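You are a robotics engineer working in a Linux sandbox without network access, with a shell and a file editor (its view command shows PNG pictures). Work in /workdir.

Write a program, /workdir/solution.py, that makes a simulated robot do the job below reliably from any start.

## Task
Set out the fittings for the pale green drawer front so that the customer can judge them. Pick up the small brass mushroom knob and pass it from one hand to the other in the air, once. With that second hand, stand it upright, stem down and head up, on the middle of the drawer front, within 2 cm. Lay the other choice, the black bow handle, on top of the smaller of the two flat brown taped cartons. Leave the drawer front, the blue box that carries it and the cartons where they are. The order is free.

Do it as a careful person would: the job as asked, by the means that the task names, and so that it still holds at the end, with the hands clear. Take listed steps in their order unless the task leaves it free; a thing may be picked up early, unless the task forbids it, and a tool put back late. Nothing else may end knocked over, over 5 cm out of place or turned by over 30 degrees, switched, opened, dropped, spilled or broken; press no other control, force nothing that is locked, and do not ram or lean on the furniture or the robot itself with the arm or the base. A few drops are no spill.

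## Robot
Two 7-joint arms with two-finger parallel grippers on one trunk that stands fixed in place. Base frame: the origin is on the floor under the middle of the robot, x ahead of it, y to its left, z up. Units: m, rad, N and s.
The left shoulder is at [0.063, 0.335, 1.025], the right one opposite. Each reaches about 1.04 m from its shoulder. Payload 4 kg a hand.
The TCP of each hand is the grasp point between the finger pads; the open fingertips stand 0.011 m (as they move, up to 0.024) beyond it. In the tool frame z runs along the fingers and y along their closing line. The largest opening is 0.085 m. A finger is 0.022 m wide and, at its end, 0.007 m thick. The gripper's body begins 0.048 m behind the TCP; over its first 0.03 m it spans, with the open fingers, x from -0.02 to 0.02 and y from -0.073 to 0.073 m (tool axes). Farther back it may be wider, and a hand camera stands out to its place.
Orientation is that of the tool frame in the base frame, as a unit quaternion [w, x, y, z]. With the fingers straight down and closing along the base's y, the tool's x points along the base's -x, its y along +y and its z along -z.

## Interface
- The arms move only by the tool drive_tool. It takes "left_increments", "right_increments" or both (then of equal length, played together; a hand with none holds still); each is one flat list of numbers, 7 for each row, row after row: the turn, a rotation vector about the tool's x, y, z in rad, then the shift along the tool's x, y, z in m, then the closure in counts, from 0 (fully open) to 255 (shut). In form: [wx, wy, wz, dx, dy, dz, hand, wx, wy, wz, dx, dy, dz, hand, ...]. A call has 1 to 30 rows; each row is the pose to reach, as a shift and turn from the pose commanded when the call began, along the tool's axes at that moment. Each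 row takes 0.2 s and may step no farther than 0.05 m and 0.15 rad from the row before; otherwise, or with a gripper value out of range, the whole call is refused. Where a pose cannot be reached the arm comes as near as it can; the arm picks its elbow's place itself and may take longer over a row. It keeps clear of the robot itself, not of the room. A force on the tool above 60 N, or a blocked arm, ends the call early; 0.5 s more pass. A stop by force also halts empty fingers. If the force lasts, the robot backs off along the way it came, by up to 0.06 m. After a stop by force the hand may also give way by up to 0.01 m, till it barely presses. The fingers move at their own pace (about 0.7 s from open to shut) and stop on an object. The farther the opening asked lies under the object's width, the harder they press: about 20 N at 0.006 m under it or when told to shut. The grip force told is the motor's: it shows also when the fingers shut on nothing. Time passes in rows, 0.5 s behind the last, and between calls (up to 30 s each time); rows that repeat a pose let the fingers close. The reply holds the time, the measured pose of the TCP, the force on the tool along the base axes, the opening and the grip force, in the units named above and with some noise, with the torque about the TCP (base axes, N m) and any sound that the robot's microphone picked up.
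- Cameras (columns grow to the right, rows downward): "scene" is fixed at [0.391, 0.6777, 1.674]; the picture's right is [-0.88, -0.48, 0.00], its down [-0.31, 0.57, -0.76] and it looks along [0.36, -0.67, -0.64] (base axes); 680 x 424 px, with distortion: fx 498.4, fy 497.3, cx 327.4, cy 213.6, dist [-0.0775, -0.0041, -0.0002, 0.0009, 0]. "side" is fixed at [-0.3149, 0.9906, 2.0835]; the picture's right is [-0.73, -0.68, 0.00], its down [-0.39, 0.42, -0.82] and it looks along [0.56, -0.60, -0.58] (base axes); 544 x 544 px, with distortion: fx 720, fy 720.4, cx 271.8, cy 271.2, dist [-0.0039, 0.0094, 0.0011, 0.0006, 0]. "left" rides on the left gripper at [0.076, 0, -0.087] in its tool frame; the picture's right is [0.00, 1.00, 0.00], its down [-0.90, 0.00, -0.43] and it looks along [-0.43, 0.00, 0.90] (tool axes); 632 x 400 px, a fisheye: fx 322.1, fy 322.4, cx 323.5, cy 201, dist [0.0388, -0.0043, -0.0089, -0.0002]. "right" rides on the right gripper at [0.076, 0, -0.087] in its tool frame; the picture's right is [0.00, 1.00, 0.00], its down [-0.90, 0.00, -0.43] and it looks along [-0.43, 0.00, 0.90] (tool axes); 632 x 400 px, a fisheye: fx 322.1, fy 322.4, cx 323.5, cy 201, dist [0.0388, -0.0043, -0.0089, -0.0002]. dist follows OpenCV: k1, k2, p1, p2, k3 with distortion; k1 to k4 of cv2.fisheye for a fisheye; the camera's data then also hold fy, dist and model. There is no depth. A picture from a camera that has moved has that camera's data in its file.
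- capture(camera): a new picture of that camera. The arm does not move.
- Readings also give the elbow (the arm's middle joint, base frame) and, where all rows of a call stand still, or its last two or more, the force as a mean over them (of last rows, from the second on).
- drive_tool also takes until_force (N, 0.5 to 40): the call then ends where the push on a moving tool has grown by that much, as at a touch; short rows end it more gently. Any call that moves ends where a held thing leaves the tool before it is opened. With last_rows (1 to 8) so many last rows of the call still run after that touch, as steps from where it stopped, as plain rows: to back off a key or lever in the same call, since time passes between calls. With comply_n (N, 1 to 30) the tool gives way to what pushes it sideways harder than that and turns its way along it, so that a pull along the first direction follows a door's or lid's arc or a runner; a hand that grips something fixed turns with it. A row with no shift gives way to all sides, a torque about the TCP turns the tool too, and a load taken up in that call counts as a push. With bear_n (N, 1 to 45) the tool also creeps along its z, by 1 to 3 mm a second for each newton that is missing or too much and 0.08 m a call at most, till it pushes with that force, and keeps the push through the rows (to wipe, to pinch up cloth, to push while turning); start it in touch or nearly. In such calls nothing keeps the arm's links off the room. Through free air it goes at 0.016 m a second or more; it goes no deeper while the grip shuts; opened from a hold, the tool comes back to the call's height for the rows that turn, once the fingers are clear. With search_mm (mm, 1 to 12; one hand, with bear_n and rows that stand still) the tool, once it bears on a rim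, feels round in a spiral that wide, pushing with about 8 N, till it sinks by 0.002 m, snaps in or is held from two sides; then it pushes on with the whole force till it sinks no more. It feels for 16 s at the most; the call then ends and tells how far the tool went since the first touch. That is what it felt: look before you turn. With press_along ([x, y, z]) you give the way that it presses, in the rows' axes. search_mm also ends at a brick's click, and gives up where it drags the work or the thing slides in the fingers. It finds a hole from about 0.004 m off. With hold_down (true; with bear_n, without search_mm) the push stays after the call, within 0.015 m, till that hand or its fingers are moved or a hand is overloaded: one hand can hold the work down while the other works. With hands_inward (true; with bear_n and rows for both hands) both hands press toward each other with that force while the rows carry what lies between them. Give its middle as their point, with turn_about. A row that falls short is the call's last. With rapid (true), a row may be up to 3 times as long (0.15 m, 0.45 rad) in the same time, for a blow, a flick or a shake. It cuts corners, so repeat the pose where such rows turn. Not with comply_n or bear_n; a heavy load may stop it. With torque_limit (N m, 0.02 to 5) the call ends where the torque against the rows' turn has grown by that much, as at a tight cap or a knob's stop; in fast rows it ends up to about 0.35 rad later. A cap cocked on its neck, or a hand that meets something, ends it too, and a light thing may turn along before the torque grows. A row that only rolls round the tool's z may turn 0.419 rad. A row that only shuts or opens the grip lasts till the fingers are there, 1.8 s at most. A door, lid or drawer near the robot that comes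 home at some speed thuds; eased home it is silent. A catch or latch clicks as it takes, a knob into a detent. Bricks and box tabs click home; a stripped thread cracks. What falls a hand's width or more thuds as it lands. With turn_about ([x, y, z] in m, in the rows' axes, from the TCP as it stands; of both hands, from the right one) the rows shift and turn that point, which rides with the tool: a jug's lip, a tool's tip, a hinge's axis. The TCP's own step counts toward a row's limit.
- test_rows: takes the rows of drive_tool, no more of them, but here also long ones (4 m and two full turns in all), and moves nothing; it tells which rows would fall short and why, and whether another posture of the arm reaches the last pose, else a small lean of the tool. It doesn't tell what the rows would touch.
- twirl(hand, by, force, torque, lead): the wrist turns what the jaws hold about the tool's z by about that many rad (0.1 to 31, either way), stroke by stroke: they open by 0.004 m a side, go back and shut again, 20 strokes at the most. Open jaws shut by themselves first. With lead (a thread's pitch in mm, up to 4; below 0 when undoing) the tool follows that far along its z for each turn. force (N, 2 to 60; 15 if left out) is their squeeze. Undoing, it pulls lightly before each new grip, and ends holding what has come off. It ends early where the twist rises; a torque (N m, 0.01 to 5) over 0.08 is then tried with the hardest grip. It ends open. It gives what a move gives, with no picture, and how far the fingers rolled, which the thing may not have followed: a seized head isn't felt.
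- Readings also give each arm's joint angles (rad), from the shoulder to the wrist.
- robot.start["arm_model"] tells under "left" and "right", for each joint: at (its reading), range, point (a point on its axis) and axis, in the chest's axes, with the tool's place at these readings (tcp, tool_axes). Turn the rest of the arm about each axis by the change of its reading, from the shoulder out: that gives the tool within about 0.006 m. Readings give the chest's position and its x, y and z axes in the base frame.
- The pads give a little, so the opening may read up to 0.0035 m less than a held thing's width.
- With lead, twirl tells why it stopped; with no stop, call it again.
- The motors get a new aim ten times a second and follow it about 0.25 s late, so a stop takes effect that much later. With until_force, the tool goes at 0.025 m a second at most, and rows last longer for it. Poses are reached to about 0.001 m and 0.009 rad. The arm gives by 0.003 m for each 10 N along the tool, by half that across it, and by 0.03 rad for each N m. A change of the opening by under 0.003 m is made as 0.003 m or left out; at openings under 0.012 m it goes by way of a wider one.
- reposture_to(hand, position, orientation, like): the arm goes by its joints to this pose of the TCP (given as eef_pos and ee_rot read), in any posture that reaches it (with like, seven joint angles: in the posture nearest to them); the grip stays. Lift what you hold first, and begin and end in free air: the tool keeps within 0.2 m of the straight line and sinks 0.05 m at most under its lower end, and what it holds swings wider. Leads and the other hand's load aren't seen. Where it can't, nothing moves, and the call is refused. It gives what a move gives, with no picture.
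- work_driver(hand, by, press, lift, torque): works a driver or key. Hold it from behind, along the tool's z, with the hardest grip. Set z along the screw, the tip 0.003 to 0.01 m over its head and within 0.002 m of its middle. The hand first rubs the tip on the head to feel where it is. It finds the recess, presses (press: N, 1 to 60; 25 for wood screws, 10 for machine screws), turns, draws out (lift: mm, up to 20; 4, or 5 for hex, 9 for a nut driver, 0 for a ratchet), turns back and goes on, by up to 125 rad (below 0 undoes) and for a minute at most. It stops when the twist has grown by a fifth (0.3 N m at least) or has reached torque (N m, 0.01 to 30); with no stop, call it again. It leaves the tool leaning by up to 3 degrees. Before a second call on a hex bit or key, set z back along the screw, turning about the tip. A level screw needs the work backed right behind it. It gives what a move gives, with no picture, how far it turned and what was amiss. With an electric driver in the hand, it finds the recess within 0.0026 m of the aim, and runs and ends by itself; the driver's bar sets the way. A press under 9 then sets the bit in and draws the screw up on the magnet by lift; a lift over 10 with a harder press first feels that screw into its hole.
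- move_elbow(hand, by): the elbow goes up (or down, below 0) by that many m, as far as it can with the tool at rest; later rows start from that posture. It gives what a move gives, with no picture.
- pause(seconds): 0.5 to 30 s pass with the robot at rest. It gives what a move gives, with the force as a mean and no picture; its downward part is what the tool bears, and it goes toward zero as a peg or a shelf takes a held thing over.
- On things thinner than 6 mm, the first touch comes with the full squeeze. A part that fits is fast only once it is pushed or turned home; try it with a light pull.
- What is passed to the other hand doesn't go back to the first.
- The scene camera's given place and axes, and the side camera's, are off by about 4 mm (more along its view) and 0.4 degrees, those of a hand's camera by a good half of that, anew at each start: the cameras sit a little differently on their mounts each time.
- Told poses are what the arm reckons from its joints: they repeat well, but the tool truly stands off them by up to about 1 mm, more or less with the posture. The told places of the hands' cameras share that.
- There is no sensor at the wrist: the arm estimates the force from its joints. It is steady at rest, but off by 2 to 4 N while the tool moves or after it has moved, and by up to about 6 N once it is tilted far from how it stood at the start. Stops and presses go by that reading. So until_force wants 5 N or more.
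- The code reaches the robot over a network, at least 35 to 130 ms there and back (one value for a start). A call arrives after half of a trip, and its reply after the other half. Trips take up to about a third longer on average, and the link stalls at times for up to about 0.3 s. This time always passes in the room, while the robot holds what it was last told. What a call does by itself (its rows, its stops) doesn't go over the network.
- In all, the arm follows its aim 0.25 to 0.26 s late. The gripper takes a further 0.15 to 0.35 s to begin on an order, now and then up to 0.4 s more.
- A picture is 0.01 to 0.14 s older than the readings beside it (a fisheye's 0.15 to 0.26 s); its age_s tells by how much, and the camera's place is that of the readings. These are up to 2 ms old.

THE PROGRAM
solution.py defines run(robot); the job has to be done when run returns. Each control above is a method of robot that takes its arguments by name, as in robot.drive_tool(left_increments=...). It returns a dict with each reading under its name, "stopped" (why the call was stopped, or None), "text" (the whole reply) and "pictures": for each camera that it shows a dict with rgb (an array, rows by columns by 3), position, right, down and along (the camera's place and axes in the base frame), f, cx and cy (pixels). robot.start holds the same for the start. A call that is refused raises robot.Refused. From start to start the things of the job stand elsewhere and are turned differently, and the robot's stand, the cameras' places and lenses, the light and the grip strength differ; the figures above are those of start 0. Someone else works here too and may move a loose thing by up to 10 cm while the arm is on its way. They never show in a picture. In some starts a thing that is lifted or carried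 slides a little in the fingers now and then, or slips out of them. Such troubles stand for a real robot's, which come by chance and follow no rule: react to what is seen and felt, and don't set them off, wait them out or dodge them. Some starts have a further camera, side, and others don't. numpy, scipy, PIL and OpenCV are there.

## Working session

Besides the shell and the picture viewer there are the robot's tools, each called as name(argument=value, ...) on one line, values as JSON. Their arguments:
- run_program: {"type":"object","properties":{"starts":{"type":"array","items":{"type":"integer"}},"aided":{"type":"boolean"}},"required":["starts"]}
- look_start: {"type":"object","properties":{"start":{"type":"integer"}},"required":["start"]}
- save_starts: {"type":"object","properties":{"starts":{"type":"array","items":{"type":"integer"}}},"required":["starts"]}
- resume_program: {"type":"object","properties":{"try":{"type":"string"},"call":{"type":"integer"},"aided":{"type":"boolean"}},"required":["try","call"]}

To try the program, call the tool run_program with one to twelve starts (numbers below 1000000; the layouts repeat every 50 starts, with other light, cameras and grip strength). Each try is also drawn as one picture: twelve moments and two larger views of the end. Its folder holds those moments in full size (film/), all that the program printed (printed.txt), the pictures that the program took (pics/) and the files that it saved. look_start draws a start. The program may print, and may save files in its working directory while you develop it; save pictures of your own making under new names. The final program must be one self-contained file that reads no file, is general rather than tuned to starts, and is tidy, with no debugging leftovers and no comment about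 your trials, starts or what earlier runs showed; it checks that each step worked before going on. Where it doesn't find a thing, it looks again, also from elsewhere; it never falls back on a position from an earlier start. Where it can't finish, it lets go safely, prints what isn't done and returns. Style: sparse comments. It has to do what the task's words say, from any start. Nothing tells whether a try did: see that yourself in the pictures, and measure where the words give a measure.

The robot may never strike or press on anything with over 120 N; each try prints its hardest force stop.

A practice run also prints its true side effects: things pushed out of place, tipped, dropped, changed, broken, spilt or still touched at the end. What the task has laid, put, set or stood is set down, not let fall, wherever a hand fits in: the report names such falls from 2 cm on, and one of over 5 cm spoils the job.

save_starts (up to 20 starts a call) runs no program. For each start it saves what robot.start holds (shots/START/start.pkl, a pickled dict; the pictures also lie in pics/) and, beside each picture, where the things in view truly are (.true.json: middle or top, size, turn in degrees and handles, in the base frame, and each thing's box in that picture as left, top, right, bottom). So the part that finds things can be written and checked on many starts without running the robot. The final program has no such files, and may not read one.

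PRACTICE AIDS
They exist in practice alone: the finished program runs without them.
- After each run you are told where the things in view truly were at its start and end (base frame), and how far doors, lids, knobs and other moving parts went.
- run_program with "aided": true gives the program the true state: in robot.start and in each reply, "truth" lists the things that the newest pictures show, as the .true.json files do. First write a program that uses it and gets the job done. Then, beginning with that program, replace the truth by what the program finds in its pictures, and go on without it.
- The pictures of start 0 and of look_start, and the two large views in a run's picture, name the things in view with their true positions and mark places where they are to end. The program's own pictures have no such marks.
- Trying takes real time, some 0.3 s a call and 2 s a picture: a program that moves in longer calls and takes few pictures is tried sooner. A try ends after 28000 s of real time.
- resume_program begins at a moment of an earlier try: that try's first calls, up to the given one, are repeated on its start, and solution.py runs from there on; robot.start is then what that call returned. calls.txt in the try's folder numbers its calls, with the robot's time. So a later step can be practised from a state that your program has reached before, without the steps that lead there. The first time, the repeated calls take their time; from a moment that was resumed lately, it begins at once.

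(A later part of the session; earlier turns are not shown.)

```bash
cd /workdir && cat src/a_geometry.py src/b_vision.py
```

```text
"""Lays the bow handle on the small carton, passes the brass knob from hand to
hand and stands it on the middle of the drawer front.

The knob is too small for two slanted grips at once. So the first hand takes it
along its axis (if that is out of reach, after standing it on a nearer spot) and
the second hand takes the head crosswise, from the side.
"""
from collections import namedtuple
from functools import lru_cache
from itertools import product

import cv2
import numpy as np
from scipy.ndimage import map_coordinates
from scipy.optimize import least_squares
from scipy.spatial.distance import cdist
from scipy.spatial.transform import Rotation

HANDS = ("left", "right")
X, Y, UP = np.eye(3)

# Sizes of the things and heights of their tops, in m.
FRONT_SIZE, FRONT_TOP = (0.300, 0.140), 1.067
SMALL_SIZE, SMALL_TOP = (0.262, 0.580), 0.975
LARGE_SIZE, LARGE_TOP = (0.310, 0.660), 0.920
COUNTER_TOP = 0.870
BAR_LENGTH, BAR_WIDTH, BAR_HEIGHT, POST_LENGTH = 0.150, 0.009, 0.012, 0.023
# The knob's outline as (radius, height), from the middle of the head's rim.
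KNOB_OUTLINE = np.array([(0, 4), (12.8, 4), (15.9, 0), (6.1, -10), (6.1, -18), (9, -22), (0, -22)]) / 1000
KNOB_WIDTH = 0.031
LYING_SLOPE = np.radians(17.5)

WRIST_BACK = 0.3095
UPPER_ARM, FOREARM = 0.4208, 0.3143
MAX_REACH, MAX_BEND = 0.731, 1.97
CAMERA_AT = np.array([0.076, 0.0, -0.087])

Pose = namedtuple("Pose", "p R")
Knob = namedtuple("Knob", "head axis")
Handle = namedtuple("Handle", "bar along posts")


class Setback(Exception):
    """A step did not work; it may be tried again."""


def unit(v):
    return v / np.linalg.norm(v, axis=-1, keepdims=True)


def turn(axis, angle):
    x, y, z = axis
    k = np.array([[0, -z, y], [z, 0, -x], [-y, x, 0]])
    return np.eye(3) + np.sin(angle) * k + (1 - np.cos(angle)) * k @ k


def turn_between(a, b):
    """The least rotation that takes direction a to direction b."""
    normal = np.cross(a, b)
    if np.linalg.norm(normal) < 1e-9:
        return np.eye(3) if a @ b > 0 else turn(Y, np.pi)
    return turn(unit(normal), np.arctan2(np.linalg.norm(normal), a @ b))


def rotvec(R):
    return Rotation.from_matrix(R).as_rotvec()


def heading(v):
    return np.arctan2(v[1], v[0])


def wrapped(angle, period=2 * np.pi):
    return (angle + period / 2) % period - period / 2


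def level(angle):
    return np.array([np.cos(angle), np.sin(angle), 0.0])


def degrees(*angles):
    return np.radians(angles)


def aim(azimuth, dip, roll=0.0):
    """Tool axes with the fingers along a compass angle and dip, camera on top."""
    z = level(azimuth) * np.cos(dip) - UP * np.sin(dip)
    y = level(azimuth - np.pi / 2)
    return np.stack([np.cross(y, z), y, z], 1) @ turn(UP, roll)


def pose_at(point, R, in_tool):
    """The pose that brings a point of the tool frame to a point in the room."""
    return Pose(point - R @ in_tool, R)


def shifted(pose, by):
    return Pose(pose.p + by, pose.R)


def backed(pose, by):
    return shifted(pose, -by * pose.R[:, 2])


def blend(a, b, shares):
    turns = Rotation.from_rotvec(np.outer(shares, rotvec(a.R.T @ b.R))).as_matrix()
    return [Pose(a.p + share * (b.p - a.p), a.R @ R) for share, R in zip(shares, turns)]


def apart(a, b):
    return np.linalg.norm(a.p - b.p), np.linalg.norm(rotvec(a.R.T @ b.R))


def way(poses, step):
    """Steps along straight lines through the poses, without the first."""
    steps = []
    for a, b in zip(poses, poses[1:]):
        distance, angle = apart(a, b)
        n = int(np.ceil(max(distance / step, angle / min(0.09, 6 * step)) - 1e-6))
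        steps += blend(a, b, np.arange(1, n + 1) / n) if n else []
    return steps or [poses[-1]]


def box_points(x, y, z, spacing):
    axes = [np.linspace(a, b, max(2, int(np.ceil(abs(b - a) / spacing)) + 1)) for a, b in (x, y, z)]
    grid = np.stack(np.meshgrid(*axes), -1).reshape(-1, 3)
    return grid[np.any((grid == grid.min(0)) | (grid == grid.max(0)), 1)]


def ring_points(outline, n=24):
    a = np.arange(n) * 2 * np.pi / n
    return np.array([(r * np.cos(t), r * np.sin(t), z) for r, z in outline for t in a])


def fingertip(width):
    return np.sqrt(0.0575 ** 2 - (width / 2 - 0.0057) ** 2) - 0.034


def link_points(a, b, half_x):
    """A finger link between two joints given as (y, z)."""
    side = unit(np.array([b[1] - a[1], a[0] - b[0]])) * 0.006
    end = unit(np.subtract(b, a)) * 0.005
    line = np.linspace(a, b, 2 + int(np.linalg.norm(np.subtract(b, a)) / 0.008))
    rim = np.vstack([line + side, line - side, a - end, b + end])
    return np.array([(x, *yz) for x in (-half_x, 0, half_x) for yz in rim])


def finger_parts(width):
    """Convex parts of the two fingers as points in the tool frame, the pads first."""
    half, tip = width / 2, fingertip(width)
    joint = np.array([half + 0.0075, tip - 0.0445])
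    outer, pivot = joint + (0.018, -0.0065), np.array([0.0132, -0.0785])
    crank = np.array([0.0306, -0.0845]) + 0.0318 * level(heading(joint - pivot) - 1.0)[:2]
    parts = [np.vstack([box_points((-0.011, 0.011), (half, half + 0.007), (tip - 0.037, tip), 0.008),
                        box_points((-0.007, 0.007), (half + 0.008, half + 0.013), (tip - 0.037, tip - 0.007), 0.01)]),
             link_points(joint, outer, 0.014), link_points(outer, crank, 0.014),
             link_points(pivot, (joint + pivot) / 2, 0.0195), link_points((joint + pivot) / 2, joint, 0.016)]
    return [part * (1, side, 1) for part in parts for side in (1, -1)]


@lru_cache(None)
def hand_points(width):
    """Points on the finger pads and on the rest of the hand, in the tool frame."""
    fingers = finger_parts(width)
    body = [box_points((-0.02, 0.02), (-0.04, 0.04), (-0.1, -0.07), 0.02),
            box_points((-0.014, 0.014), (-0.015, 0.015), (-0.07, -0.052), 0.015),
            box_points((-0.055, -0.035), (-0.018, 0.018), (-0.124, -0.086), 0.01),
            box_points((0.06, 0.099), (-0.018, 0.018), (-0.123, -0.086), 0.02),
            box_points((0.04, 0.081), (-0.047, 0.047), (-0.186, -0.134), 0.026),
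            ring_points([(0.039, z) for z in np.arange(-0.26, -0.099, 0.02)], 12),
            ring_points([(0.05, z) for z in (-0.28, -0.31, -0.34)], 10)]
    return np.vstack(fingers[:2]), np.vstack(fingers[2:] + body)


def knob_points(knob, n=12):
    return knob.head + ring_points(KNOB_OUTLINE[[1, 2, 5]], n) @ turn_between(UP, knob.axis).T


def rest_height(axis):
    """How high the middle of the head's rim is when the knob touches a level top."""
    return -knob_points(Knob(np.zeros(3), axis), n=36)[:, 2].min()


class Slab:
    """A level box, given by the middle of its top."""

    def __init__(self, top, yaw, size, height, rounding=0.0):
        self.top, self.yaw, self.size, self.height = np.array(top, float), yaw, np.array(size), height
        self.R, self.rounding = turn(UP, yaw), rounding

    def at(self, u, v, z=None):
        p = self.top + self.R @ (u, v, 0.0)
        return p if z is None else np.array([p[0], p[1], z])

    def grid(self, pitch, margin=0.0):
        """Rows of points that cover the top."""
        us, vs = (np.arange(-half, half, pitch) for half in self.size / 2 + margin)
        return self.top + us[:, None, None] * self.R[:, 0] + vs[:, None] * self.R[:, 1]

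    def local(self, points):
        return (points - self.top) @ self.R

    def inset(self, points):
        """How far inside the outline the points are, seen from above."""
        return (self.size / 2 - abs(self.local(points)[..., :2])).min(-1)

    def distance(self, points):
        half = np.r_[self.size, self.height] / 2
        d = abs(self.local(points) + UP * half[2]) - half + self.rounding
        return np.linalg.norm(np.maximum(d, 0), axis=-1) + np.minimum(d.max(-1), 0) - self.rounding

    def hides(self, eye, points):
        """Whether the box stands between an eye and the points."""
        half = np.r_[self.size, self.height] / 2 - self.rounding / 3
        start = self.local(eye) + UP * self.height / 2
        sight = (points - eye) @ self.R + 1e-12
        a, b = (-half - start) / sight, (half - start) / sight
        enter, leave = np.minimum(a, b).max(-1), np.maximum(a, b).min(-1)
        return (0 < enter) & (enter < leave) & (enter < 0.995)


class Room:
    """The kitchen unit, placed by the drawer front: u runs to the wall, v to the left."""

    def __init__(self, middle, yaw):
        self.set_front(middle, yaw)
        at = self.front.at
        self.small = Slab(at(0.038, 0.017, SMALL_TOP), yaw, SMALL_SIZE, 0.055)
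        self.large = Slab(at(-0.002, 0.053, LARGE_TOP), yaw + 0.035, LARGE_SIZE, 0.05)
        self.counter = Slab(at(-0.1, -0.575, COUNTER_TOP), yaw, (0.6, 0.71), 0.87)
        self.fixed = [Slab(at(-0.11, 0.5, COUNTER_TOP), yaw, (0.62, 1.5), 0.87),
                      Slab(at(0.44, 0, 2.5), yaw, (0.5, 4), 2.5),
                      Slab(at(0, -1.2, 2.5), yaw, (4, 0.5), 2.5),
                      Slab(at(0.02, 0.4, 2.5), yaw, (0.4, 1.9), 1.0),
                      Slab(at(0.09, -0.8, 1.3), yaw, (0.23, 0.33), 0.06)]
        self.loose = {}

    def set_front(self, middle, yaw):
        self.front = Slab((*middle[:2], FRONT_TOP), yaw, FRONT_SIZE, 0.018)
        self.box = Slab(self.front.at(0.02, 0, 1.049), yaw, (0.138, 0.21), 0.1, rounding=0.018)

    def tops(self):
        return [self.front, self.small, self.large, self.counter]

    def blocks(self):
        return [self.front, self.box, self.small, self.large]

    def solids(self):
        return self.tops() + [self.box] + self.fixed + list(self.loose.values())

    def height_under(self, point):
        under = [s.top[2] for s in self.tops() if s.inset(point) > 0 and s.top[2] < point[2] + 0.005]
        return max(under, default=0.0)

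    def distance(self, points, most=0.06):
        """The least distance of a set of points from the room."""
        middle = points.mean(0)
        radius = np.linalg.norm(points - middle, axis=1).max()
        near = [s for s in self.solids() if s.distance(middle) < radius + most]
        return min([s.distance(points).min() for s in near] + [most])

    def gap(self, pose, width, load=None):
        """Clearance of a hand; the pads and what they hold may come closer than the rest."""
        pads, rest = hand_points(width)
        if load is not None:
            pads = np.vstack([pads, load])
        return min(self.distance(pose.p + pads @ pose.R.T) + 0.005, self.distance(pose.p + rest @ pose.R.T))

    def free_radius(self, top, points):
        """How far points on a top are from its edges and from what stands on or over it."""
        others = [s for s in (*self.tops(), self.box, *self.loose.values()) if s.top[2] > top.top[2] + 1e-3]
        flat = [np.linalg.norm(np.maximum(abs(s.local(points)[..., :2]) - s.size / 2, 0), axis=-1) for s in others]
        return np.min([top.inset(points)] + flat, 0)

    def spots(self, top, spacing=0.02):
        us, vs = (np.arange(-s / 2 + 0.01, s / 2, spacing) for s in top.size)
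        points = np.array([top.at(u, v) for u in us for v in vs])
        return points, self.free_radius(top, points)


class Chain:
    """Kinematics of one arm."""

    EASY = np.array([0, 0.4, 0, 1.4, 0, 0.8, 0])

    def __init__(self, start, hand):
        model = start["arm_model"][hand]
        chest, axes = np.array(start["chest position"]), np.array(start["chest axes"])
        self.zero = np.array(model["at"])
        self.low, self.high = np.array(model["range"]).T
        self.points = chest + np.array(model["point"]) @ axes
        self.axes = unit(np.array(model["axis"]) @ axes)
        self.tool = Pose(chest + np.array(model["tcp"]) @ axes, (np.array(model["tool_axes"]) @ axes).T)
        self.shoulder = self.points[1]

    def forward(self, q):
        R, t, points, axes = np.eye(3), np.zeros(3), [], []
        for point, axis, angle in zip(self.points, self.axes, q - self.zero):
            points.append(R @ point + t)
            axes.append(R @ axis)
            S = turn(axis, angle)
            t, R = t + R @ (point - S @ point), R @ S
        return Pose(R @ self.tool.p + t, R @ self.tool.R), np.array(points), np.array(axes)

    def track(self, q, goal, rounds, elbow_up=False):
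        """The least joint motion towards a pose, as the arm itself makes it, and what is left."""
        for _ in range(rounds + 1):
            pose, points, axes = self.forward(q)
            error = np.r_[goal.p - pose.p, 0.3 * rotvec(goal.R @ pose.R.T)]
            if np.linalg.norm(error) < 3e-4 and not elbow_up:
                break
            J = np.vstack([np.cross(axes, pose.p - points).T, 0.3 * axes.T])
            inverse = J.T @ np.linalg.inv(J @ J.T + 1e-4 * np.eye(6))
            step = inverse @ error
            if elbow_up:
                pull = -q * (0, 0, 0.3, 0, 0.06, 0, 0.03)
                step += pull - inverse @ (J @ pull)
            q = np.clip(q + step / max(1, abs(step).max() / 0.3), self.low + 0.03, self.high - 0.03)
        return q, np.linalg.norm(error)

    def posture(self, goal):
        """An elbow-up posture for a pose, or None."""
        seed = self.EASY.copy()
        seed[0] = heading(self.wrist(goal) - self.shoulder) * np.sign(self.axes[0, 2])
        q, error = self.track(self.track(seed, goal, 25, elbow_up=True)[0], goal, 30)
        return q if error < 1e-3 else None

    def wrist(self, pose):
        return pose.p - WRIST_BACK * pose.R[:, 2]

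    def stretch(self, pose):
        return np.linalg.norm(self.wrist(pose) - self.shoulder)

    def forearm(self, pose):
        """The direction of the forearm with the elbow up."""
        reach = self.wrist(pose) - self.shoulder
        length = min(np.linalg.norm(reach), UPPER_ARM + FOREARM)
        out = reach / length
        cosine = (FOREARM ** 2 + length ** 2 - UPPER_ARM ** 2) / (2 * FOREARM * length)
        return cosine * out - np.sqrt(max(0, 1 - cosine ** 2)) * unit(UP - out * out[2])

    def bend(self, pose):
        return np.arccos(np.clip(self.forearm(pose) @ pose.R[:, 2], -1, 1))

    def reaches(self, pose):
        return 0.3 < self.stretch(pose) < MAX_REACH and self.bend(pose) < MAX_BEND

    def within_reach(self, pose):
        """The pose itself or, if it is too far, one that leans or lies nearer to the shoulder."""
        for _ in range(15):
            excess = max((self.stretch(pose) - MAX_REACH) / WRIST_BACK, (self.bend(pose) - MAX_BEND) / 2)
            if excess < 5e-4:
                break
            out = unit(pose.p - self.shoulder)
            if pose.R[2, 2] < -0.85 or pose.R[:, 2] @ out < 0.3:
                pose = Pose(pose.p, turn(unit(np.cross(pose.R[:, 2], out)), min(0.1, excess)) @ pose.R)
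            else:
                pose = shifted(pose, -excess * WRIST_BACK * level(heading(out)))
        return pose

    def strain(self, pose):
        """A cost for an arm that is nearly straight or tightly folded."""
        s = self.stretch(pose)
        return max(0, s - 0.7) / 0.03 + max(0, 0.45 - s) / 0.045

    def bearing(self, point):
< truncated lines 367-411 >
...  z = np.maximum(z, np.hypot(x, y) / 1.3 + 1e-9)
        x, y = x / z, y / z
        r2 = x * x + y * y
        scale = np.polyval([k[4], k[1], k[0], 1], r2) + 2 * (k[2] * y + k[3] * x)
        return np.stack([x * scale + k[3] * r2, y * scale + k[2] * r2], -1) * self.focal + self.centre

    def sample(self, image, points):
        """An image's values at rows of points in the room; zero outside it."""
        return cv2.remap(image, self.project(points).astype(np.float32), None, cv2.INTER_LINEAR)

    def pixels(self, length, at):
        return length * self.focal[0] / np.linalg.norm(at - self.eye)

    def sees(self, points, solids=()):
        seen = self.sample(self.open, np.atleast_2d(points)[None] if points.ndim < 3 else points) > 0.5
        for solid in solids:
            seen &= ~solid.hides(self.eye, points)
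        return seen.reshape(points.shape[:-1])

    def edges(self, tone):
        """For each pixel: its edge's direction as a doubled angle, and the slope of a tone."""
        gx, gy = (cv2.Sobel(self.log, -1, *order) / 8 for order in ((1, 0), (0, 1)))
        turned = np.dstack([(gx * gx - gy * gy).mean(2), (2 * gx * gy).mean(2)])
        strength = np.linalg.norm(turned, axis=2, keepdims=True) ** 0.5
        slope = np.dstack([cv2.Sobel(self.tones[tone], -1, *order) / 8 for order in ((1, 0), (0, 1))])
        slope /= np.linalg.norm(slope, axis=2, keepdims=True) + SLOPE_FLOOR[tone]
        return np.dstack([turned / (strength * (strength + 0.04) + 1e-9), slope]) * self.open[..., None]

    def support(self, edges, contour, moved=None):
        """How well each point of a contour, or of moved copies of it, lies on an edge; and its length in pixels."""
        along = self.project(contour.points + contour.steps / 2) - self.project(contour.points - contour.steps / 2)
        lengths = np.linalg.norm(along, axis=-1) + 1e-9
        x, y = along[:, 1] / lengths, -along[:, 0] / lengths
        wanted = np.stack([x * x - y * y, 2 * x * y, x * contour.sides, y * contour.sides], -1)
        return (self.sample(edges, contour.points[None] if moved is None else moved) * wanted).sum(-1), lengths


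def outline_sides(points, steps, outward, eye):
    return np.sign((np.cross(steps, outward) * (points - eye)).sum(-1))


def joined(contours):
    return Contour(*map(np.concatenate, zip(*contours)))


def box_contour(frame, half, eye, spacing):
    """The edges of a box that face an eye."""
    eye_in_box, edges = frame.R.T @ (eye - frame.p), []
    for a, b, c in ((0, 1, 2), (1, 2, 0), (2, 0, 1)):
        n = max(1, round(2 * half[a] / spacing))
        for signs in product((-1, 1), repeat=2):
            outward = np.zeros(3)
            outward[[b, c]] = signs
            facing = (eye_in_box * outward > half).sum()
            if facing:
                steps = np.tile(frame.R[:, a] * 2 * half[a] / n, (n, 1))
                points = frame.p + frame.R @ (outward * half) + steps * (np.arange(n) - (n - 1) / 2)[:, None]
                edges.append((points, steps, outline_sides(points, steps, frame.R @ outward, eye) * (facing == 1)))
    return joined(edges)


def knob_contour(frame, eye, n=36):
    """The knob's circles and flanks that an eye sees."""
    eye = frame.R.T @ (eye - frame.p)
    rings = ring_points(KNOB_OUTLINE, n).reshape(-1, n, 3)
    flanks, around = np.diff(rings, axis=0), np.cross(UP, ring_points([(2 * np.pi / n, 0)], n))
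    normals = unit(np.cross(flanks, around))
    facing = ((eye - rings[:-1]) * normals).sum(-1) > 0
    parts = []
    for k in range(1, len(rings) - 1):
        before, after = facing[k - 1], facing[k]
        seen = before | after if normals[k - 1, 0] @ flanks[k, 0] < 0 else before & after
        parts.append((rings[k][seen], around[seen] * KNOB_OUTLINE[k, 0], (normals[k - 1] + normals[k])[seen], (before != after)[seen]))
        turns = after & ~(np.roll(after, 1) & np.roll(after, -1))
        for share in (0.17, 0.5, 0.83):
            parts.append(((rings[k] + share * flanks[k])[turns], flanks[k][turns] / 3, normals[k][turns], turns[turns]))
    points, steps, outward, is_outline = joined_rows(parts)
    seen = np.ones(len(points), bool)
    for radius, height in KNOB_OUTLINE[[2, 5]]:
        share = (height - points[:, 2]) / (eye[2] - points[:, 2] + 1e-9)
        within = np.linalg.norm((points + share[:, None] * (eye - points))[:, :2], axis=1) < radius - 0.0002
        seen &= ~(within & (share > 1e-6))
        is_outline &= ~within
    sides = outline_sides(points, steps, outward, eye) * is_outline
    return Contour(frame.p + points[seen] @ frame.R.T, steps[seen] @ frame.R.T, sides[seen])


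def joined_rows(parts):
    return map(np.concatenate, zip(*parts))


def settle(view, edges, shape, frame, moves, rounds=7, shrink=0.6):
    """Moves a shape by ever smaller steps till its contour lies on the edges in the picture.

    Each row of moves is a shift and a turn in which, and by about which, the frame may be off.
    """
    for scale in shrink ** np.arange(rounds):
        contour = shape(frame, view.eye)
        steps = scale * SCATTER[:, :len(moves)] @ moves
        turns = Rotation.from_rotvec(steps[:, 3:]).as_matrix()
        moved = frame.p + steps[:, None, :3] + (contour.points - frame.p) @ turns.transpose(0, 2, 1)
        blur = view.pixels(0.2 * scale * np.linalg.norm(moves[:, :3], axis=1).max(), frame.p)
        support, lengths = view.support(cv2.GaussianBlur(edges, (0, 0), blur) if blur > 0.5 else edges, contour, moved)
        best = steps[np.argsort(support @ lengths)[-3:]].mean(0)
        frame = Pose(frame.p + best[:3], Rotation.from_rotvec(best[3:]).as_matrix() @ frame.R)
    return frame


def level_moves(shift, spin=0.0):
    return np.array([(shift, 0, 0, 0, 0, 0), (0, shift, 0, 0, 0, 0), (0, 0, 0, 0, 0, spin)])[:3 if spin else 2]


def merit(view, edges, contour, solids=()):
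    """The mean support of the part of a contour that is in sight, and that part's share and length in pixels."""
    support, lengths = view.support(edges, contour)
    seen = lengths * view.sees(contour.points, solids)
    return support[0] @ seen / (seen.sum() + 1e-9), seen.sum() / lengths.sum(), seen.sum()


def bar_kernel(size, angle, pitch, offset=0.0):
    """A filter that averages over a turned rectangle, which may be offset sideways."""
    n = int(np.hypot(size[0] / 2, size[1] / 2 + abs(offset)) / pitch) + 1
    u, v = np.mgrid[-n:n + 1, -n:n + 1] * pitch
    inside = (np.clip((size[0] / 2 - abs(u * np.cos(angle) + v * np.sin(angle))) / pitch + 0.5, 0, 1)
              * np.clip((size[1] / 2 - abs(v * np.cos(angle) - u * np.sin(angle) - offset)) / pitch + 0.5, 0, 1))
    return np.float32(inside / inside.sum())


def peaks(image, least, apart):
    """The cells that top all others near them, the highest first."""
    cells = np.argwhere((image > least) & (image == cv2.dilate(image, np.ones((2 * apart + 1,) * 2))))
    return sorted(map(tuple, cells), key=lambda cell: -image[cell])


def slab_contour(slab):
    half = np.r_[slab.size, slab.height] / 2
    return lambda frame, eye: box_contour(Pose(frame.p - half[2] * UP, frame.R), half, eye, 0.008)


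def fit_slab(view, slab, tone, solids=(), span=0.015):
    """A level box fitted near where it is thought to be, and the evidence for it."""
    edges, shape = view.edges(tone), slab_contour(slab)
    frame = settle(view, edges, shape, Pose(slab.top, slab.R), level_moves(span, 2 * span / slab.size.max()))
    support, share, length = merit(view, edges, shape(frame, view.eye), solids)
    return Slab(frame.p, heading(frame.R[:, 0]), slab.size, slab.height), support, share, length


def spot_front(view, pitch=0.005):
    """The greenest rectangle of the drawer front's size, at its height."""
    points = Slab((0.6, 0, FRONT_TOP), 0, (1.4, 2.2), 0).grid(pitch)
    green = np.clip(view.tones["green"] - np.median(view.tones["green"]), -0.1, 0.1)
    green, (length, width) = view.sample(green * view.open, points), FRONT_SIZE
    angles, fits = np.radians(np.arange(-90, 90, 6)), []
    for angle in angles:
        inside, around = (cv2.filter2D(green, -1, bar_kernel((length + rim, width + rim), angle, pitch)) for rim in (0, 0.05))
        fits.append(inside - around + 0.2 * inside)
    k, *cell = np.unravel_index(np.argmax(fits), np.shape(fits))
    return Slab(points[tuple(cell)], angles[k], FRONT_SIZE, 0.018)


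def handle_contour(frame, eye):
    half = np.array([BAR_LENGTH, BAR_WIDTH, BAR_HEIGHT]) / 2 - 0.0007
    post = np.array([0.005, POST_LENGTH / 2, half[2]])
    boxes = [(np.zeros(3), half)] + [(np.array([end * (half[0] - post[0]), half[1] + post[1], 0]), post) for end in (-1, 1)]
    points, steps, sides = joined(box_contour(Pose(frame.p + frame.R @ at, frame.R), size, eye, 0.004) for at, size in boxes)
    local = abs((points - frame.p) @ frame.R - half[1] * Y)
    at_post = local[:, 0] > half[0] - 2 * post[0] - 1e-4
    outline = (sides != 0) & ~(at_post & (local[:, 1] < 1e-4))
    return Contour(points[outline], (steps * np.where(at_post, 2.5, 1)[:, None])[outline], sides[outline])


def handle_seeds(view, room, pitch=0.003):
    """Places and directions of thin dark bars on the tops, the clearest first."""
    angles, found = np.radians(np.arange(0, 180, 5)), []
    for top in room.tops():
        points = top.grid(pitch, 0.03) + UP * BAR_HEIGHT / 2
        seen = np.float32(view.sees(points, room.blocks()))
        if seen.sum() < 400:
            continue
        dark = view.sample(view.tones["black"], points)
        dark = np.minimum(cv2.morphologyEx(dark, cv2.MORPH_TOPHAT, np.ones((9, 9))), 0.7) * seen
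        fits = np.array([cv2.filter2D(dark, -1, bar_kernel((BAR_LENGTH, 0.008), angle, pitch))
                         - np.maximum(*(cv2.filter2D(dark, -1, bar_kernel((0.1, 0.006), angle, pitch, side)) for side in (-0.016, 0.016)))
                         for angle in angles])
        found += [(fits[:, i, j].max(), points[i, j], top.yaw + angles[fits[:, i, j].argmax()]) for i, j in peaks(fits.max(0), 0.15, 10)]
    return [Pose(point, turn(UP, angle + half_turn)) for _, point, angle in sorted(found, key=lambda f: -f[0])[:4] for half_turn in (0, np.pi)]


def knob_seeds(view, room, pitch=0.0025):
    """Yellow spots on the tops that are no wider than the knob, the clearest first."""
    disc, found = cv2.getStructuringElement(cv2.MORPH_ELLIPSE, (17, 17)), []
    for top in room.tops():
        points = top.grid(pitch, 0.01) + 0.015 * UP
        spots = cv2.morphologyEx(view.sample(view.tones["yellow"], points), cv2.MORPH_TOPHAT, disc)
        spots = cv2.GaussianBlur(np.float32(spots * view.sees(points, room.blocks())), (0, 0), 0.007 / pitch)
        found += [(spots[cell], points[cell] - 0.015 * UP) for cell in peaks(spots, 0.07, 8)]
    return [point for _, point in sorted(found, key=lambda f: -f[0])[:4]]


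def best_fit(view, shape, tone, seeds, solids=()):
    """Settles a shape from each (frame, moves) seed; the fit with the most evidence as (frame, support, share)."""
    edges = view.edges(tone)

    def rated(frame, moves):
        support, share, length = merit(view, edges, shape(frame, view.eye), solids)
        return (support - 0.35) * length, frame, moves, support, share

    rough = sorted((rated(settle(view, edges, shape, frame, moves, 3), moves) for frame, moves in seeds), key=lambda fit: -fit[0])
    fine = [rated(settle(view, edges, shape, frame, 0.4 * moves, 6), moves) for _, frame, moves, _, _ in rough[:4]]
    _, frame, _, support, share = max(fine, key=lambda fit: fit[0], default=(0, None, 0, 0, 0))
    return frame, support, share


def resting_knobs(ground):
    """Seeds for the ways in which the knob can rest on a point."""
    lying = [level(a) * np.cos(LYING_SLOPE) + UP * np.sin(LYING_SLOPE) for a in np.radians(np.arange(0, 360, 45))]
    return [(Pose(ground + UP * rest_height(axis) + 0.005 * axis * (1, 1, 0), turn_between(UP, axis)),
             level_moves(0.009, 0.5 * (abs(axis[2]) < 0.7))) for axis in (UP, -UP, *lying)]


def yellowness(view, knob):
    points = knob.head + 0.7 * (knob_points(knob) - knob.head)
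    return np.percentile(view.sample(view.tones["yellow"] * view.open, points[None]), 80)


def spot_knob(view, room, guess=None):
    grounds = knob_seeds(view, room)
    if guess is not None:
        grounds = [guess.head - UP * rest_height(guess.axis)] + [p for p in grounds if np.linalg.norm(p - guess.head) > 0.03][:1]
    frame, support, share = best_fit(view, knob_contour, "yellow", [seed for p in grounds for seed in resting_knobs(p)], room.blocks())
    view.last = support, share, frame and yellowness(view, Knob(frame.p, frame.R[:, 2])) or 0
    return Knob(frame.p, frame.R[:, 2]) if support > 0.0 and share > 0.3 else None


def spot_handle(view, room):
    frame, support, share = best_fit(view, handle_contour, "black", [(seed, level_moves(0.012, 0.08)) for seed in handle_seeds(view, room)], room.blocks())
    view.last = support, share, 0
    return Handle(frame.p, frame.R[:, 0], frame.R[:, 1]) if support > 0.0 and share > 0.3 else None


class Eyes:
    """Knows the cameras, and how far those of the hands sit off their told places."""

    # Edges of a pad, in mm from the middle of its tip, and whether the picture gets darker or lighter across them.
    PAD_EDGES = (((11, 7, -33.6), (11, 7, -11.1), -1), ((11, 1.75, -33.6), (11, 1.75, -4.1), 1),
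                 ((11, 2.75, -35.6), (11, 6, -35.6), -1), ((11, 2.75, -1.1), (11, 5, -1.1), 0),
                 ((-8, 0, 1.4), (8, 0, 1.4), 0), ((-10.05, 0, -32.6), (-10.05, 0, -4.1), 0))

    def __init__(self, start, arms):
        self.fixed = [camera for camera in start["pictures"] if camera not in HANDS]
        self.mounts = {arm.hand: self.mount(View(start["pictures"][arm.hand]), arm.pose, arm.width) for arm in arms}

    def mount(self, view, pose, width):
        """The camera's place in the tool frame that puts the pads where it sees them."""
        tip = np.array([0, width / 2, fingertip(width)])
        lines = np.array([(tip + np.linspace(a, b, 8) / 1000) * (1, side, 1) for side in (1, -1) for a, b, _ in self.PAD_EDGES])
        signs = np.repeat([side * sign for side in (1, -1) for _, _, sign in self.PAD_EDGES], 8)
        lines = pose.p + lines @ pose.R.T
        across = unit(np.gradient(view.project(lines), axis=1)).reshape(-1, 2)[:, ::-1] * (-1, 1)
        slope = np.dstack(np.gradient(view.log.mean(2))[::-1])
        error = np.zeros(3)
        for span, n in ((0.008, 23), (0.001, 7), (0.0003, 5)):
            shifts = error + np.array(list(product(np.linspace(-span, span, n), repeat=3)))
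            g = (view.sample(slope, lines.reshape(-1, 3) - (shifts @ pose.R.T)[:, None]) * across).sum(-1)
            error = shifts[((np.sqrt(abs(g) + 0.01) - 0.1) * np.where(signs, signs * np.sign(g), 1)).sum(1).argmax()]
        return Pose(pose.R.T @ (view.eye - pose.p) + error, pose.R.T @ view.axes)

    def hand_view(self, picture, arm):
        return View(picture, arm, self.mounts[arm.hand])
```

```bash
cd /workdir && tail -15 src/a_geometry.py && sed -n 1,50p src/b_vision.py && cat src/c_plans.py
```

```text
                pose = shifted(pose, -excess * WRIST_BACK * level(heading(out)))
        return pose

    def strain(self, pose):
        """A cost for an arm that is nearly straight or tightly folded."""
        s = self.stretch(pose)
        return max(0, s - 0.7) / 0.03 + max(0, 0.45 - s) / 0.045

    def bearing(self, point):
        return heading(point - self.shoulder)

    def links(self, q):
        """Points on the middle line of the upper arm and the forearm."""
        points = self.forward(q)[1]
        return np.vstack([np.linspace(points[2], points[3], 4), np.linspace(points[3], points[5], 7)])


# Seeing

Contour = namedtuple("Contour", "points steps sides")
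SLOPE_FLOOR = {"green": 0.02, "yellow": 0.04, "brown": 0.02, "black": 0.08}
SCATTER = np.vstack([np.zeros(6), np.random.default_rng(0).uniform(-1, 1, (255, 6))])


class View:
    """A picture with its camera; that of a hand also knows where the hand is."""

    def __init__(self, picture, arm=None, mount=None):
        self.eye = np.array(picture["position"], float)
        self.axes = np.stack([picture[name] for name in ("right", "down", "along")], 1)
        self.focal, self.centre = np.array([picture["f"], picture["fy"]]), np.array([picture["cx"], picture["cy"]])
        self.dist, self.fisheye = picture["dist"], picture["model"] == "fisheye"
        self.log = cv2.GaussianBlur(np.log(picture["rgb"].astype(np.float32) + 6), (0, 0), 0.7)
        self.open = np.ones(self.log.shape[:2], np.float32)
        if arm is not None:
            self.pose = pose = arm.pose
            self.eye, self.axes = pose.p + pose.R @ mount.p, pose.R @ mount.R
            for part in finger_parts(arm.width):
                corners = np.rint(self.project(pose.p + part @ pose.R.T)).astype(np.int32)
                cv2.fillConvexPoly(self.open, cv2.convexHull(corners), 0)
        self.open = cv2.erode(self.open, np.ones((5, 5)), borderValue=0)
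        red, green, blue = cv2.split(self.log)
        self.tones = {"green": green - np.maximum(red, blue), "yellow": green - blue, "brown": red - green,
                      "black": -red - np.maximum(red - blue, 0)}

    def project(self, points):
        x, y, z = np.moveaxis((points - self.eye) @ self.axes, -1, 0)
        k = self.dist
        if self.fisheye:
            r = np.hypot(x, y) + 1e-9
            t = np.minimum(np.arctan2(r, z), 1.4)
            scale = t * np.polyval([k[3], k[2], k[1], k[0], 1], t * t) / r
            return np.stack([x * scale, y * scale], -1) * self.focal + self.centre
        z = np.maximum(z, np.hypot(x, y) / 1.3 + 1e-9)
        x, y = x / z, y / z
        r2 = x * x + y * y
        scale = np.polyval([k[4], k[1], k[0], 1], r2) + 2 * (k[2] * y + k[3] * x)
        return np.stack([x * scale + k[3] * r2, y * scale + k[2] * r2], -1) * self.focal + self.centre

    def sample(self, image, points):
        """An image's values at rows of points in the room; zero outside it."""
        return cv2.remap(image, self.project(points).astype(np.float32), None, cv2.INTER_LINEAR)

    def pixels(self, length, at):
        return length * self.focal[0] / np.linalg.norm(at - self.eye)


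# Planning

KNOB_JAWS, HANDLE_JAWS, PASS_JAWS = 0.044, 0.042, 0.048
AXIAL_HOLD = np.array([0.0, 0.0, 0.017])
PASS_HOLD, PASS_DIP = np.array([0.002, 0.0, 0.015]), np.radians(14)
PAD_GRID = np.array([(x, 0, z) for x in np.arange(-0.0085, 0.0086, 0.0005) for z in np.arange(-0.012, -0.0024, 0.0005)])
GOOD_GAP, LEAST_GAP = 0.010, 0.002


def best_plan(chain, options, penalty):
    """The cheapest of (cost, pose, ...) options once a costly penalty (None: no good) is added."""
    best, best_cost = None, np.inf
    for option in sorted(options, key=lambda o: o[0]):
        if option[0] >= best_cost - 0.05:
            break
        extra = penalty(*option[1:])
        if extra is not None and option[0] + extra < best_cost and chain.posture(option[1]) is not None:
            best, best_cost = option, option[0] + extra
    return best and (best_cost, *best[1:])


def approach_penalty(room, chain, pose, widths, least=LEAST_GAP, backs=(0.02, 0.045, 0.07)):
    """A cost for the tightest place on the way along the fingers to a pose."""
    gap = np.inf
    for back, width in [(0, w) for w in widths] + [(b, max(widths)) for b in backs]:
        gap = min(gap, room.gap(chain.within_reach(backed(pose, back)), width))
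        if gap < least:
            return None
    return 8 * (max(0, GOOD_GAP - gap) / GOOD_GAP) ** 2


def pad_hold(R, height, width, wish):
    """The place between the pads, nearest to the wish, to hold a point at this height with the pads clear of the top below."""
    tip = fingertip(width) * UP
    corners = tip + np.array([(x, y, 0) for x in (-0.011, 0.011) for y in (-width / 2 - 0.007, width / 2 + 0.007)])
    lowest = (corners @ R[2]).min() - 0.0018
    if wish @ R[2] - lowest <= height:
        return wish
    holds = tip + PAD_GRID
    holds = holds[holds @ R[2] - lowest <= height]
    return holds[np.linalg.norm(holds - wish, axis=1).argmin()] if len(holds) else None


def plan_view(room, chain, target, swing=0.0, distance=0.28, slope=np.radians(55)):
    """A pose in free air from which the hand's camera sees a point."""
    options = []
    for turned in np.radians(np.arange(-45, 46, 15)):
        for steep in np.radians(np.arange(25, 81, 5)):
            R = aim(chain.bearing(target) + turned, steep - np.radians(17))
            sight = aim(chain.bearing(target) + turned, steep)[:, 2]
            for far in distance + np.arange(0, 0.31, 0.03):
                pose = pose_at(target - far * sight, R, CAMERA_AT)
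                if chain.reaches(pose):
                    options.append((2 * chain.strain(pose) + 2 * abs(turned - swing) + 2 * abs(steep - slope) + 6 * far, pose))
    plan = best_plan(chain, options, lambda pose: 0 if room.gap(pose, KNOB_JAWS) > 0.04 else None)
    return plan and plan[1]


def hold_angle(axis):
    """The knob's axis in the tool: 0 with the head to the camera, 90 degrees with it to the palm."""
    return np.arctan2(-axis[2], axis[0])


def held_axis(angle):
    return np.array([np.cos(angle), 0, -np.sin(angle)])


def knob_in_tool(knob, pose):
    return Knob(pose.R.T @ (knob.head - pose.p), pose.R.T @ knob.axis)


def knob_in_room(held, pose):
    return Knob(pose.p + pose.R @ held.head, pose.R @ held.axis)


def is_lying(knob):
    return abs(knob.axis[2]) < 0.7


def knob_grips(chain, knob, dips=np.radians(np.r_[20:70:5, 70:121:10])):
    """Grips on the knob as (cost, pose): across the rim of its head or, if it lies, also from end to end."""
    bearing, head = chain.bearing(knob.head), knob.head
    if is_lying(knob):
        middle = head - 0.007 * knob.axis
        grips = [(heading(knob.axis) + side + skew, dip, 0, 12 * abs(skew), point)
                 for side, point in zip(degrees(0, 90, 180, 270), (head, middle, head, middle))
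                 for skew in degrees(0, -10, 10, -20, 20) for dip in dips]
    else:
        grips = [(bearing + swing, dip, roll, 5 * abs(roll), head)
                 for swing in np.radians(np.arange(-90, 91, 7.5)) for dip in dips
                 for roll in (degrees(0, -12, 12, -24, 24) if dip < 1 and knob.axis[2] > 0 else [0])]
    ground = head[2] - rest_height(knob.axis)
    for azimuth, dip, roll, cost, point in grips:
        R = aim(azimuth, dip, roll)
        depth = AXIAL_HOLD[2] if abs(R[:, 2] @ knob.axis) > 0.999 else 0.010 if dip > 0.65 else 0.013
        hold = pad_hold(R, point[2] - ground, KNOB_WIDTH, depth * UP)
        if hold is not None and chain.reaches(pose := pose_at(point, R, hold)):
            yield cost + chain.strain(pose) + 0.5 * (1 - np.cos(azimuth - bearing)), pose


def resting_ways(axis):
    """For each way in which the held knob can be set down, the tool's dip and axes that do it."""
    ways = {}
    for name, end in (("upright", axis), ("inverted", -axis)):
        dip = hold_angle(end)
        if abs(axis[1]) < 0.45 and 0 < dip < 2:
            ways[name] = dip, turn_between(aim(0, dip) @ end, UP) @ aim(0, dip)
    dips = np.radians(np.arange(22, 129, 4))
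    slopes = axis[0] * np.cos(dips) - axis[2] * np.sin(dips)
    best = np.argmin(abs(slopes - np.sin(LYING_SLOPE)) + 0.1 * abs(dips - 1))
    if 0.14 < slopes[best] < 0.56:
        ways["lying"] = dips[best], aim(0, dips[best])
    return ways


def giver_wish(axis):
    """How far a hold is from one that serves for the pass."""
    if abs(axis[2]) > 0.9995:
        return 0
    ways = resting_ways(axis)
    flat = [ways[name][0] for name in ("upright", "inverted") if name in ways and ways[name][0] > 0.34]
    return 6 + 2 * abs(flat[0] - 0.9) if flat else 14 if "lying" in ways else 40


def taker_wish(axis):
    """How far a hold is from one that stands the knob on the drawer front."""
    ways = resting_ways(axis)
    if "upright" in ways and ways["upright"][0] > 0.2:
        return min(8, 12 * abs(ways["upright"][0] - 0.4))
    return 14 + 2 * abs(ways["lying"][0] - 0.9) if "lying" in ways else 22 if "inverted" in ways else 40


def plan_knob_pick(room, chain, knob, wish):
    options = [(cost + wish(pose.R.T @ knob.axis), pose) for cost, pose in knob_grips(chain, knob)]
    for least in (LEAST_GAP, -0.012):
        plan = best_plan(chain, options, lambda pose: approach_penalty(room, chain, pose, (KNOB_WIDTH, KNOB_JAWS), least))
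        if plan:
            return plan
    return None


def plan_standing(room, chain, held, spot, axes, leans=(0,), shorts=(0,)):
    """The pose that sets a held knob on a spot; if need be leaning a little, or short of the spot."""
    bearing, options = chain.bearing(spot), []
    for lean in leans:
        leaning = turn(Y, lean) @ axes
        head = spot + UP * rest_height(leaning @ held.axis)
        for azimuth, short in product(bearing + np.radians(np.arange(-100, 101, 4)), shorts):
            pose = pose_at(head - short * level(bearing), turn(UP, azimuth) @ leaning, held.head)
            if chain.reaches(pose):
                options.append((chain.strain(pose) + 20 * abs(lean) + 250 * short + 2 * (1 - np.cos(azimuth - bearing)), pose))
    plan = best_plan(chain, options, lambda pose: approach_penalty(room, chain, pose, (KNOB_WIDTH, KNOB_JAWS), backs=(0.02, 0.05)))
    return plan and plan[1]


def plan_on_front(room, chain, held):
    upright = resting_ways(held.axis).get("upright")
    leans, shorts = degrees(0, -3, -6, -9, 2, 4, 5, 6, 7, 8, 9), (0, 0.003, 0.006, 0.009, 0.012, 0.04, 0.07)
    return upright and plan_standing(room, chain, held, room.front.top, upright[1], leans, shorts)


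def plan_put_down(room, chain, held, near, order):
    """A pose that sets the knob down, the best way up, where the same hand can take it from straight above."""
    spots, ways = [], resting_ways(held.axis)
    for top in (room.small, room.large, room.counter):
        for point, free in zip(*room.spots(top, 0.0125 if top is room.large else 0.02)):
            above = pose_at(point + 0.025 * UP, aim(0, np.pi / 2), AXIAL_HOLD)
            if free > 0.024 and chain.reaches(above):
                spots.append((point, 3 * np.linalg.norm(point - near) + 0.3 * chain.strain(above), min(free, 0.07)))
    for name in [name for name in order if name in ways]:
        axes = ways[name][1]
        ranked = sorted(spots, key=lambda s: s[1] + (0.15 if name == "lying" else 0.05) / s[2])
        reached = [p for p, _, _ in ranked if chain.reaches(Pose(p + 0.02 * UP, turn(UP, chain.bearing(p)) @ axes))]
        for point in reached[:30] + reached[30::15]:
            grips = list(knob_grips(chain, Knob(point + 0.02 * UP, UP), [np.pi / 2]))
            if best_plan(chain, grips, lambda pose: approach_penalty(room, chain, pose, (KNOB_JAWS,), 0.007)):
                if pose := plan_standing(room, chain, held, point, axes):
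                    return pose
    return None


def crosswise(axis, side):
    """The taker's axes in those of the giver, who holds the knob with its head to the palm or away from it."""
    return aim(side * np.pi / 2, -np.sign(axis[2]) * np.pi / 2).T @ aim(0, PASS_DIP)


def taker_pose(giver, held, side):
    return pose_at(giver.p + giver.R @ held.head, giver.R @ crosswise(held.axis, side), PASS_HOLD)


def plan_pass(room, giver, taker, axis):
    """The giver's pose for the pass, low over the drawer front, and the side that the taker comes from."""
    options, held = [], Knob(AXIAL_HOLD, axis)
    crossings = [(side, crosswise(axis, side)) for side in (-1, 1)]
    rolls = np.radians(np.arange(-60, 61, 10) if axis[2] < 0 else np.r_[-130:-69:10, 70:131:10])
    bearing = taker.bearing(room.front.top)
    for swing, dip, roll in product(np.radians(np.arange(-40, 41, 10)), degrees(-5, 0, 5, 10, 15, 20), rolls):
        R = aim(bearing + swing, dip, roll)
        for side, crossing in crossings:
            if (first_R := R @ crossing.T)[2, 0] <= 0:
                continue
            for u, rise in product((-0.02, -0.06, -0.1), (0.06, 0.075, 0.09, 0.12)):
                head = room.front.at(u, 0, FRONT_TOP + rise)
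                first, second = pose_at(head, first_R, AXIAL_HOLD), pose_at(head, R, PASS_HOLD)
                if taker.reaches(second) and giver.reaches(first) and giver.reaches(backed(first, 0.05)):
                    cost = 30 * rise - 10 * u + abs(roll) + abs(swing) + giver.strain(first) + taker.strain(second)
                    options.append((cost, first, side))

    def penalty(first, side):
        second = taker_pose(first, held, side)
        if min(room.gap(second, PASS_JAWS), room.gap(backed(second, 0.09), PASS_JAWS), room.gap(first, PASS_JAWS)) < 0.02:
            return None
        return None if taker.posture(second) is None else 0

    plan = best_plan(giver, options, penalty)
    return plan and plan[1:]


def handle_frame(handle):
    return np.stack([handle.along, handle.posts, np.cross(handle.along, handle.posts)], 1)


def handle_points(handle):
    shape = box_points((-BAR_LENGTH / 2, BAR_LENGTH / 2), (-BAR_WIDTH / 2, BAR_WIDTH / 2 + POST_LENGTH),
                       (-BAR_HEIGHT / 2, BAR_HEIGHT / 2), 0.03)
    return handle.bar + shape @ handle_frame(handle).T


def handle_in_tool(handle, pose):
    """The handle in the tool frame, once the pads have turned it square."""
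    skew = turn(UP, wrapped(heading(pose.R[:, 1]) + np.pi / 2 - heading(handle.along), np.pi))
    return Handle(pose.R.T @ (handle.bar - pose.p), pose.R.T @ skew @ handle.along, pose.R.T @ skew @ handle.posts)


def handle_grip(handle, azimuth, dip):
    R = aim(azimuth, dip)
    return pose_at(handle.bar + 0.002 * UP, R, pad_hold(R, BAR_HEIGHT / 2 + 0.002, BAR_WIDTH, np.array([0, 0, 0.015])))


def handle_grips(chain, handle):
    """Grips across the middle of the bar as (cost, pose, dip)."""
    for side, skew, dip in product((0, np.pi), degrees(0, -15, 15, -30, 30, -42, 42), np.radians(np.arange(30, 101, 5))):
        azimuth = heading(handle.along) + side + skew
        if chain.reaches(pose := handle_grip(handle, azimuth, dip)):
            yield chain.strain(pose) + 8 * abs(skew) - 2 * np.cos(azimuth - chain.bearing(handle.bar)) - dip, pose, dip


def plan_laying(room, chain, held, top, spots, spread=90):
    """The pose that lays a held handle flat, well inside the free part of a top."""
    up = handle_frame(held)[:, 2]
    flat = turn_between(up * np.sign(up @ (1, 0, -1)), UP)
    flat = turn(UP, np.pi / 2 - heading(-flat[:, 1])) @ flat
    outline, options = handle_points(held), []
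    for spot in spots:
        for swing in np.radians(np.arange(-spread, spread + 1, 10)):
            pose = pose_at(spot + UP * BAR_HEIGHT / 2, turn(UP, chain.bearing(spot) + swing) @ flat, held.bar)
            if chain.reaches(shifted(pose, 0.01 * UP)):
                free = room.free_radius(top, pose.p + outline @ pose.R.T).min()
                if free > 0.012:
                    options.append((chain.strain(pose) + 0.08 / min(free, 0.05) + abs(swing), pose))
    return best_plan(chain, options, lambda pose: approach_penalty(room, chain, shifted(pose, 0.002 * UP), (BAR_WIDTH, HANDLE_JAWS)))


def free_spots(room, top, least, spacing):
    points, free = room.spots(top, spacing)
    return points[free > least]


def handy_spots(room, chain):
    """Spots on the counter where the arm can take the handle at any slant."""
    spots = free_spots(room, room.counter, 0.09, 0.03)
    return spots[np.argsort(abs(np.linalg.norm((spots - chain.shoulder)[:, :2], axis=1) - 0.66))[:25]]


def plan_handle_pick(room, chain, handle):
    """The best grip on the handle; one that can also lay it on the carton is preferred."""
    spots, laying = free_spots(room, room.small, 0.04, 0.025), {}

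    def penalty(pose, dip):
        tight = approach_penalty(room, chain, pose, (BAR_WIDTH, HANDLE_JAWS))
        if tight is None:
            return None
        if dip not in laying:
            square = handle_grip(handle, heading(handle.along), dip)
            plan = plan_laying(room, chain, handle_in_tool(handle, square), room.small, spots, 50)
            laying[dip] = min(plan[0], 9) if plan else 9
        return tight + laying[dip]

    return best_plan(chain, list(handle_grips(chain, handle)), penalty)


def footprint(thing):
    """A box round a loose thing, to keep the hands off it."""
    if isinstance(thing, Knob):
        return Slab(thing.head + 0.016 * UP, 0, (0.042, 0.042), 0.036)
    middle = thing.bar + thing.posts * POST_LENGTH / 2
    return Slab(middle + 0.008 * UP, heading(thing.along), (BAR_LENGTH, BAR_WIDTH + POST_LENGTH), 0.02)


def displacement(old, new):
    """The shift and the turn about the vertical between two sightings of a thing."""
    if isinstance(old, Handle):
        return new.bar - old.bar, wrapped(heading(new.along) - heading(old.along), np.pi)
    if abs(new.axis[2] - old.axis[2]) > 0.3:
        return new.head - old.head, np.pi
    return new.head - old.head, wrapped(heading(new.axis) - heading(old.axis)) if is_lying(old) else 0.0
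```

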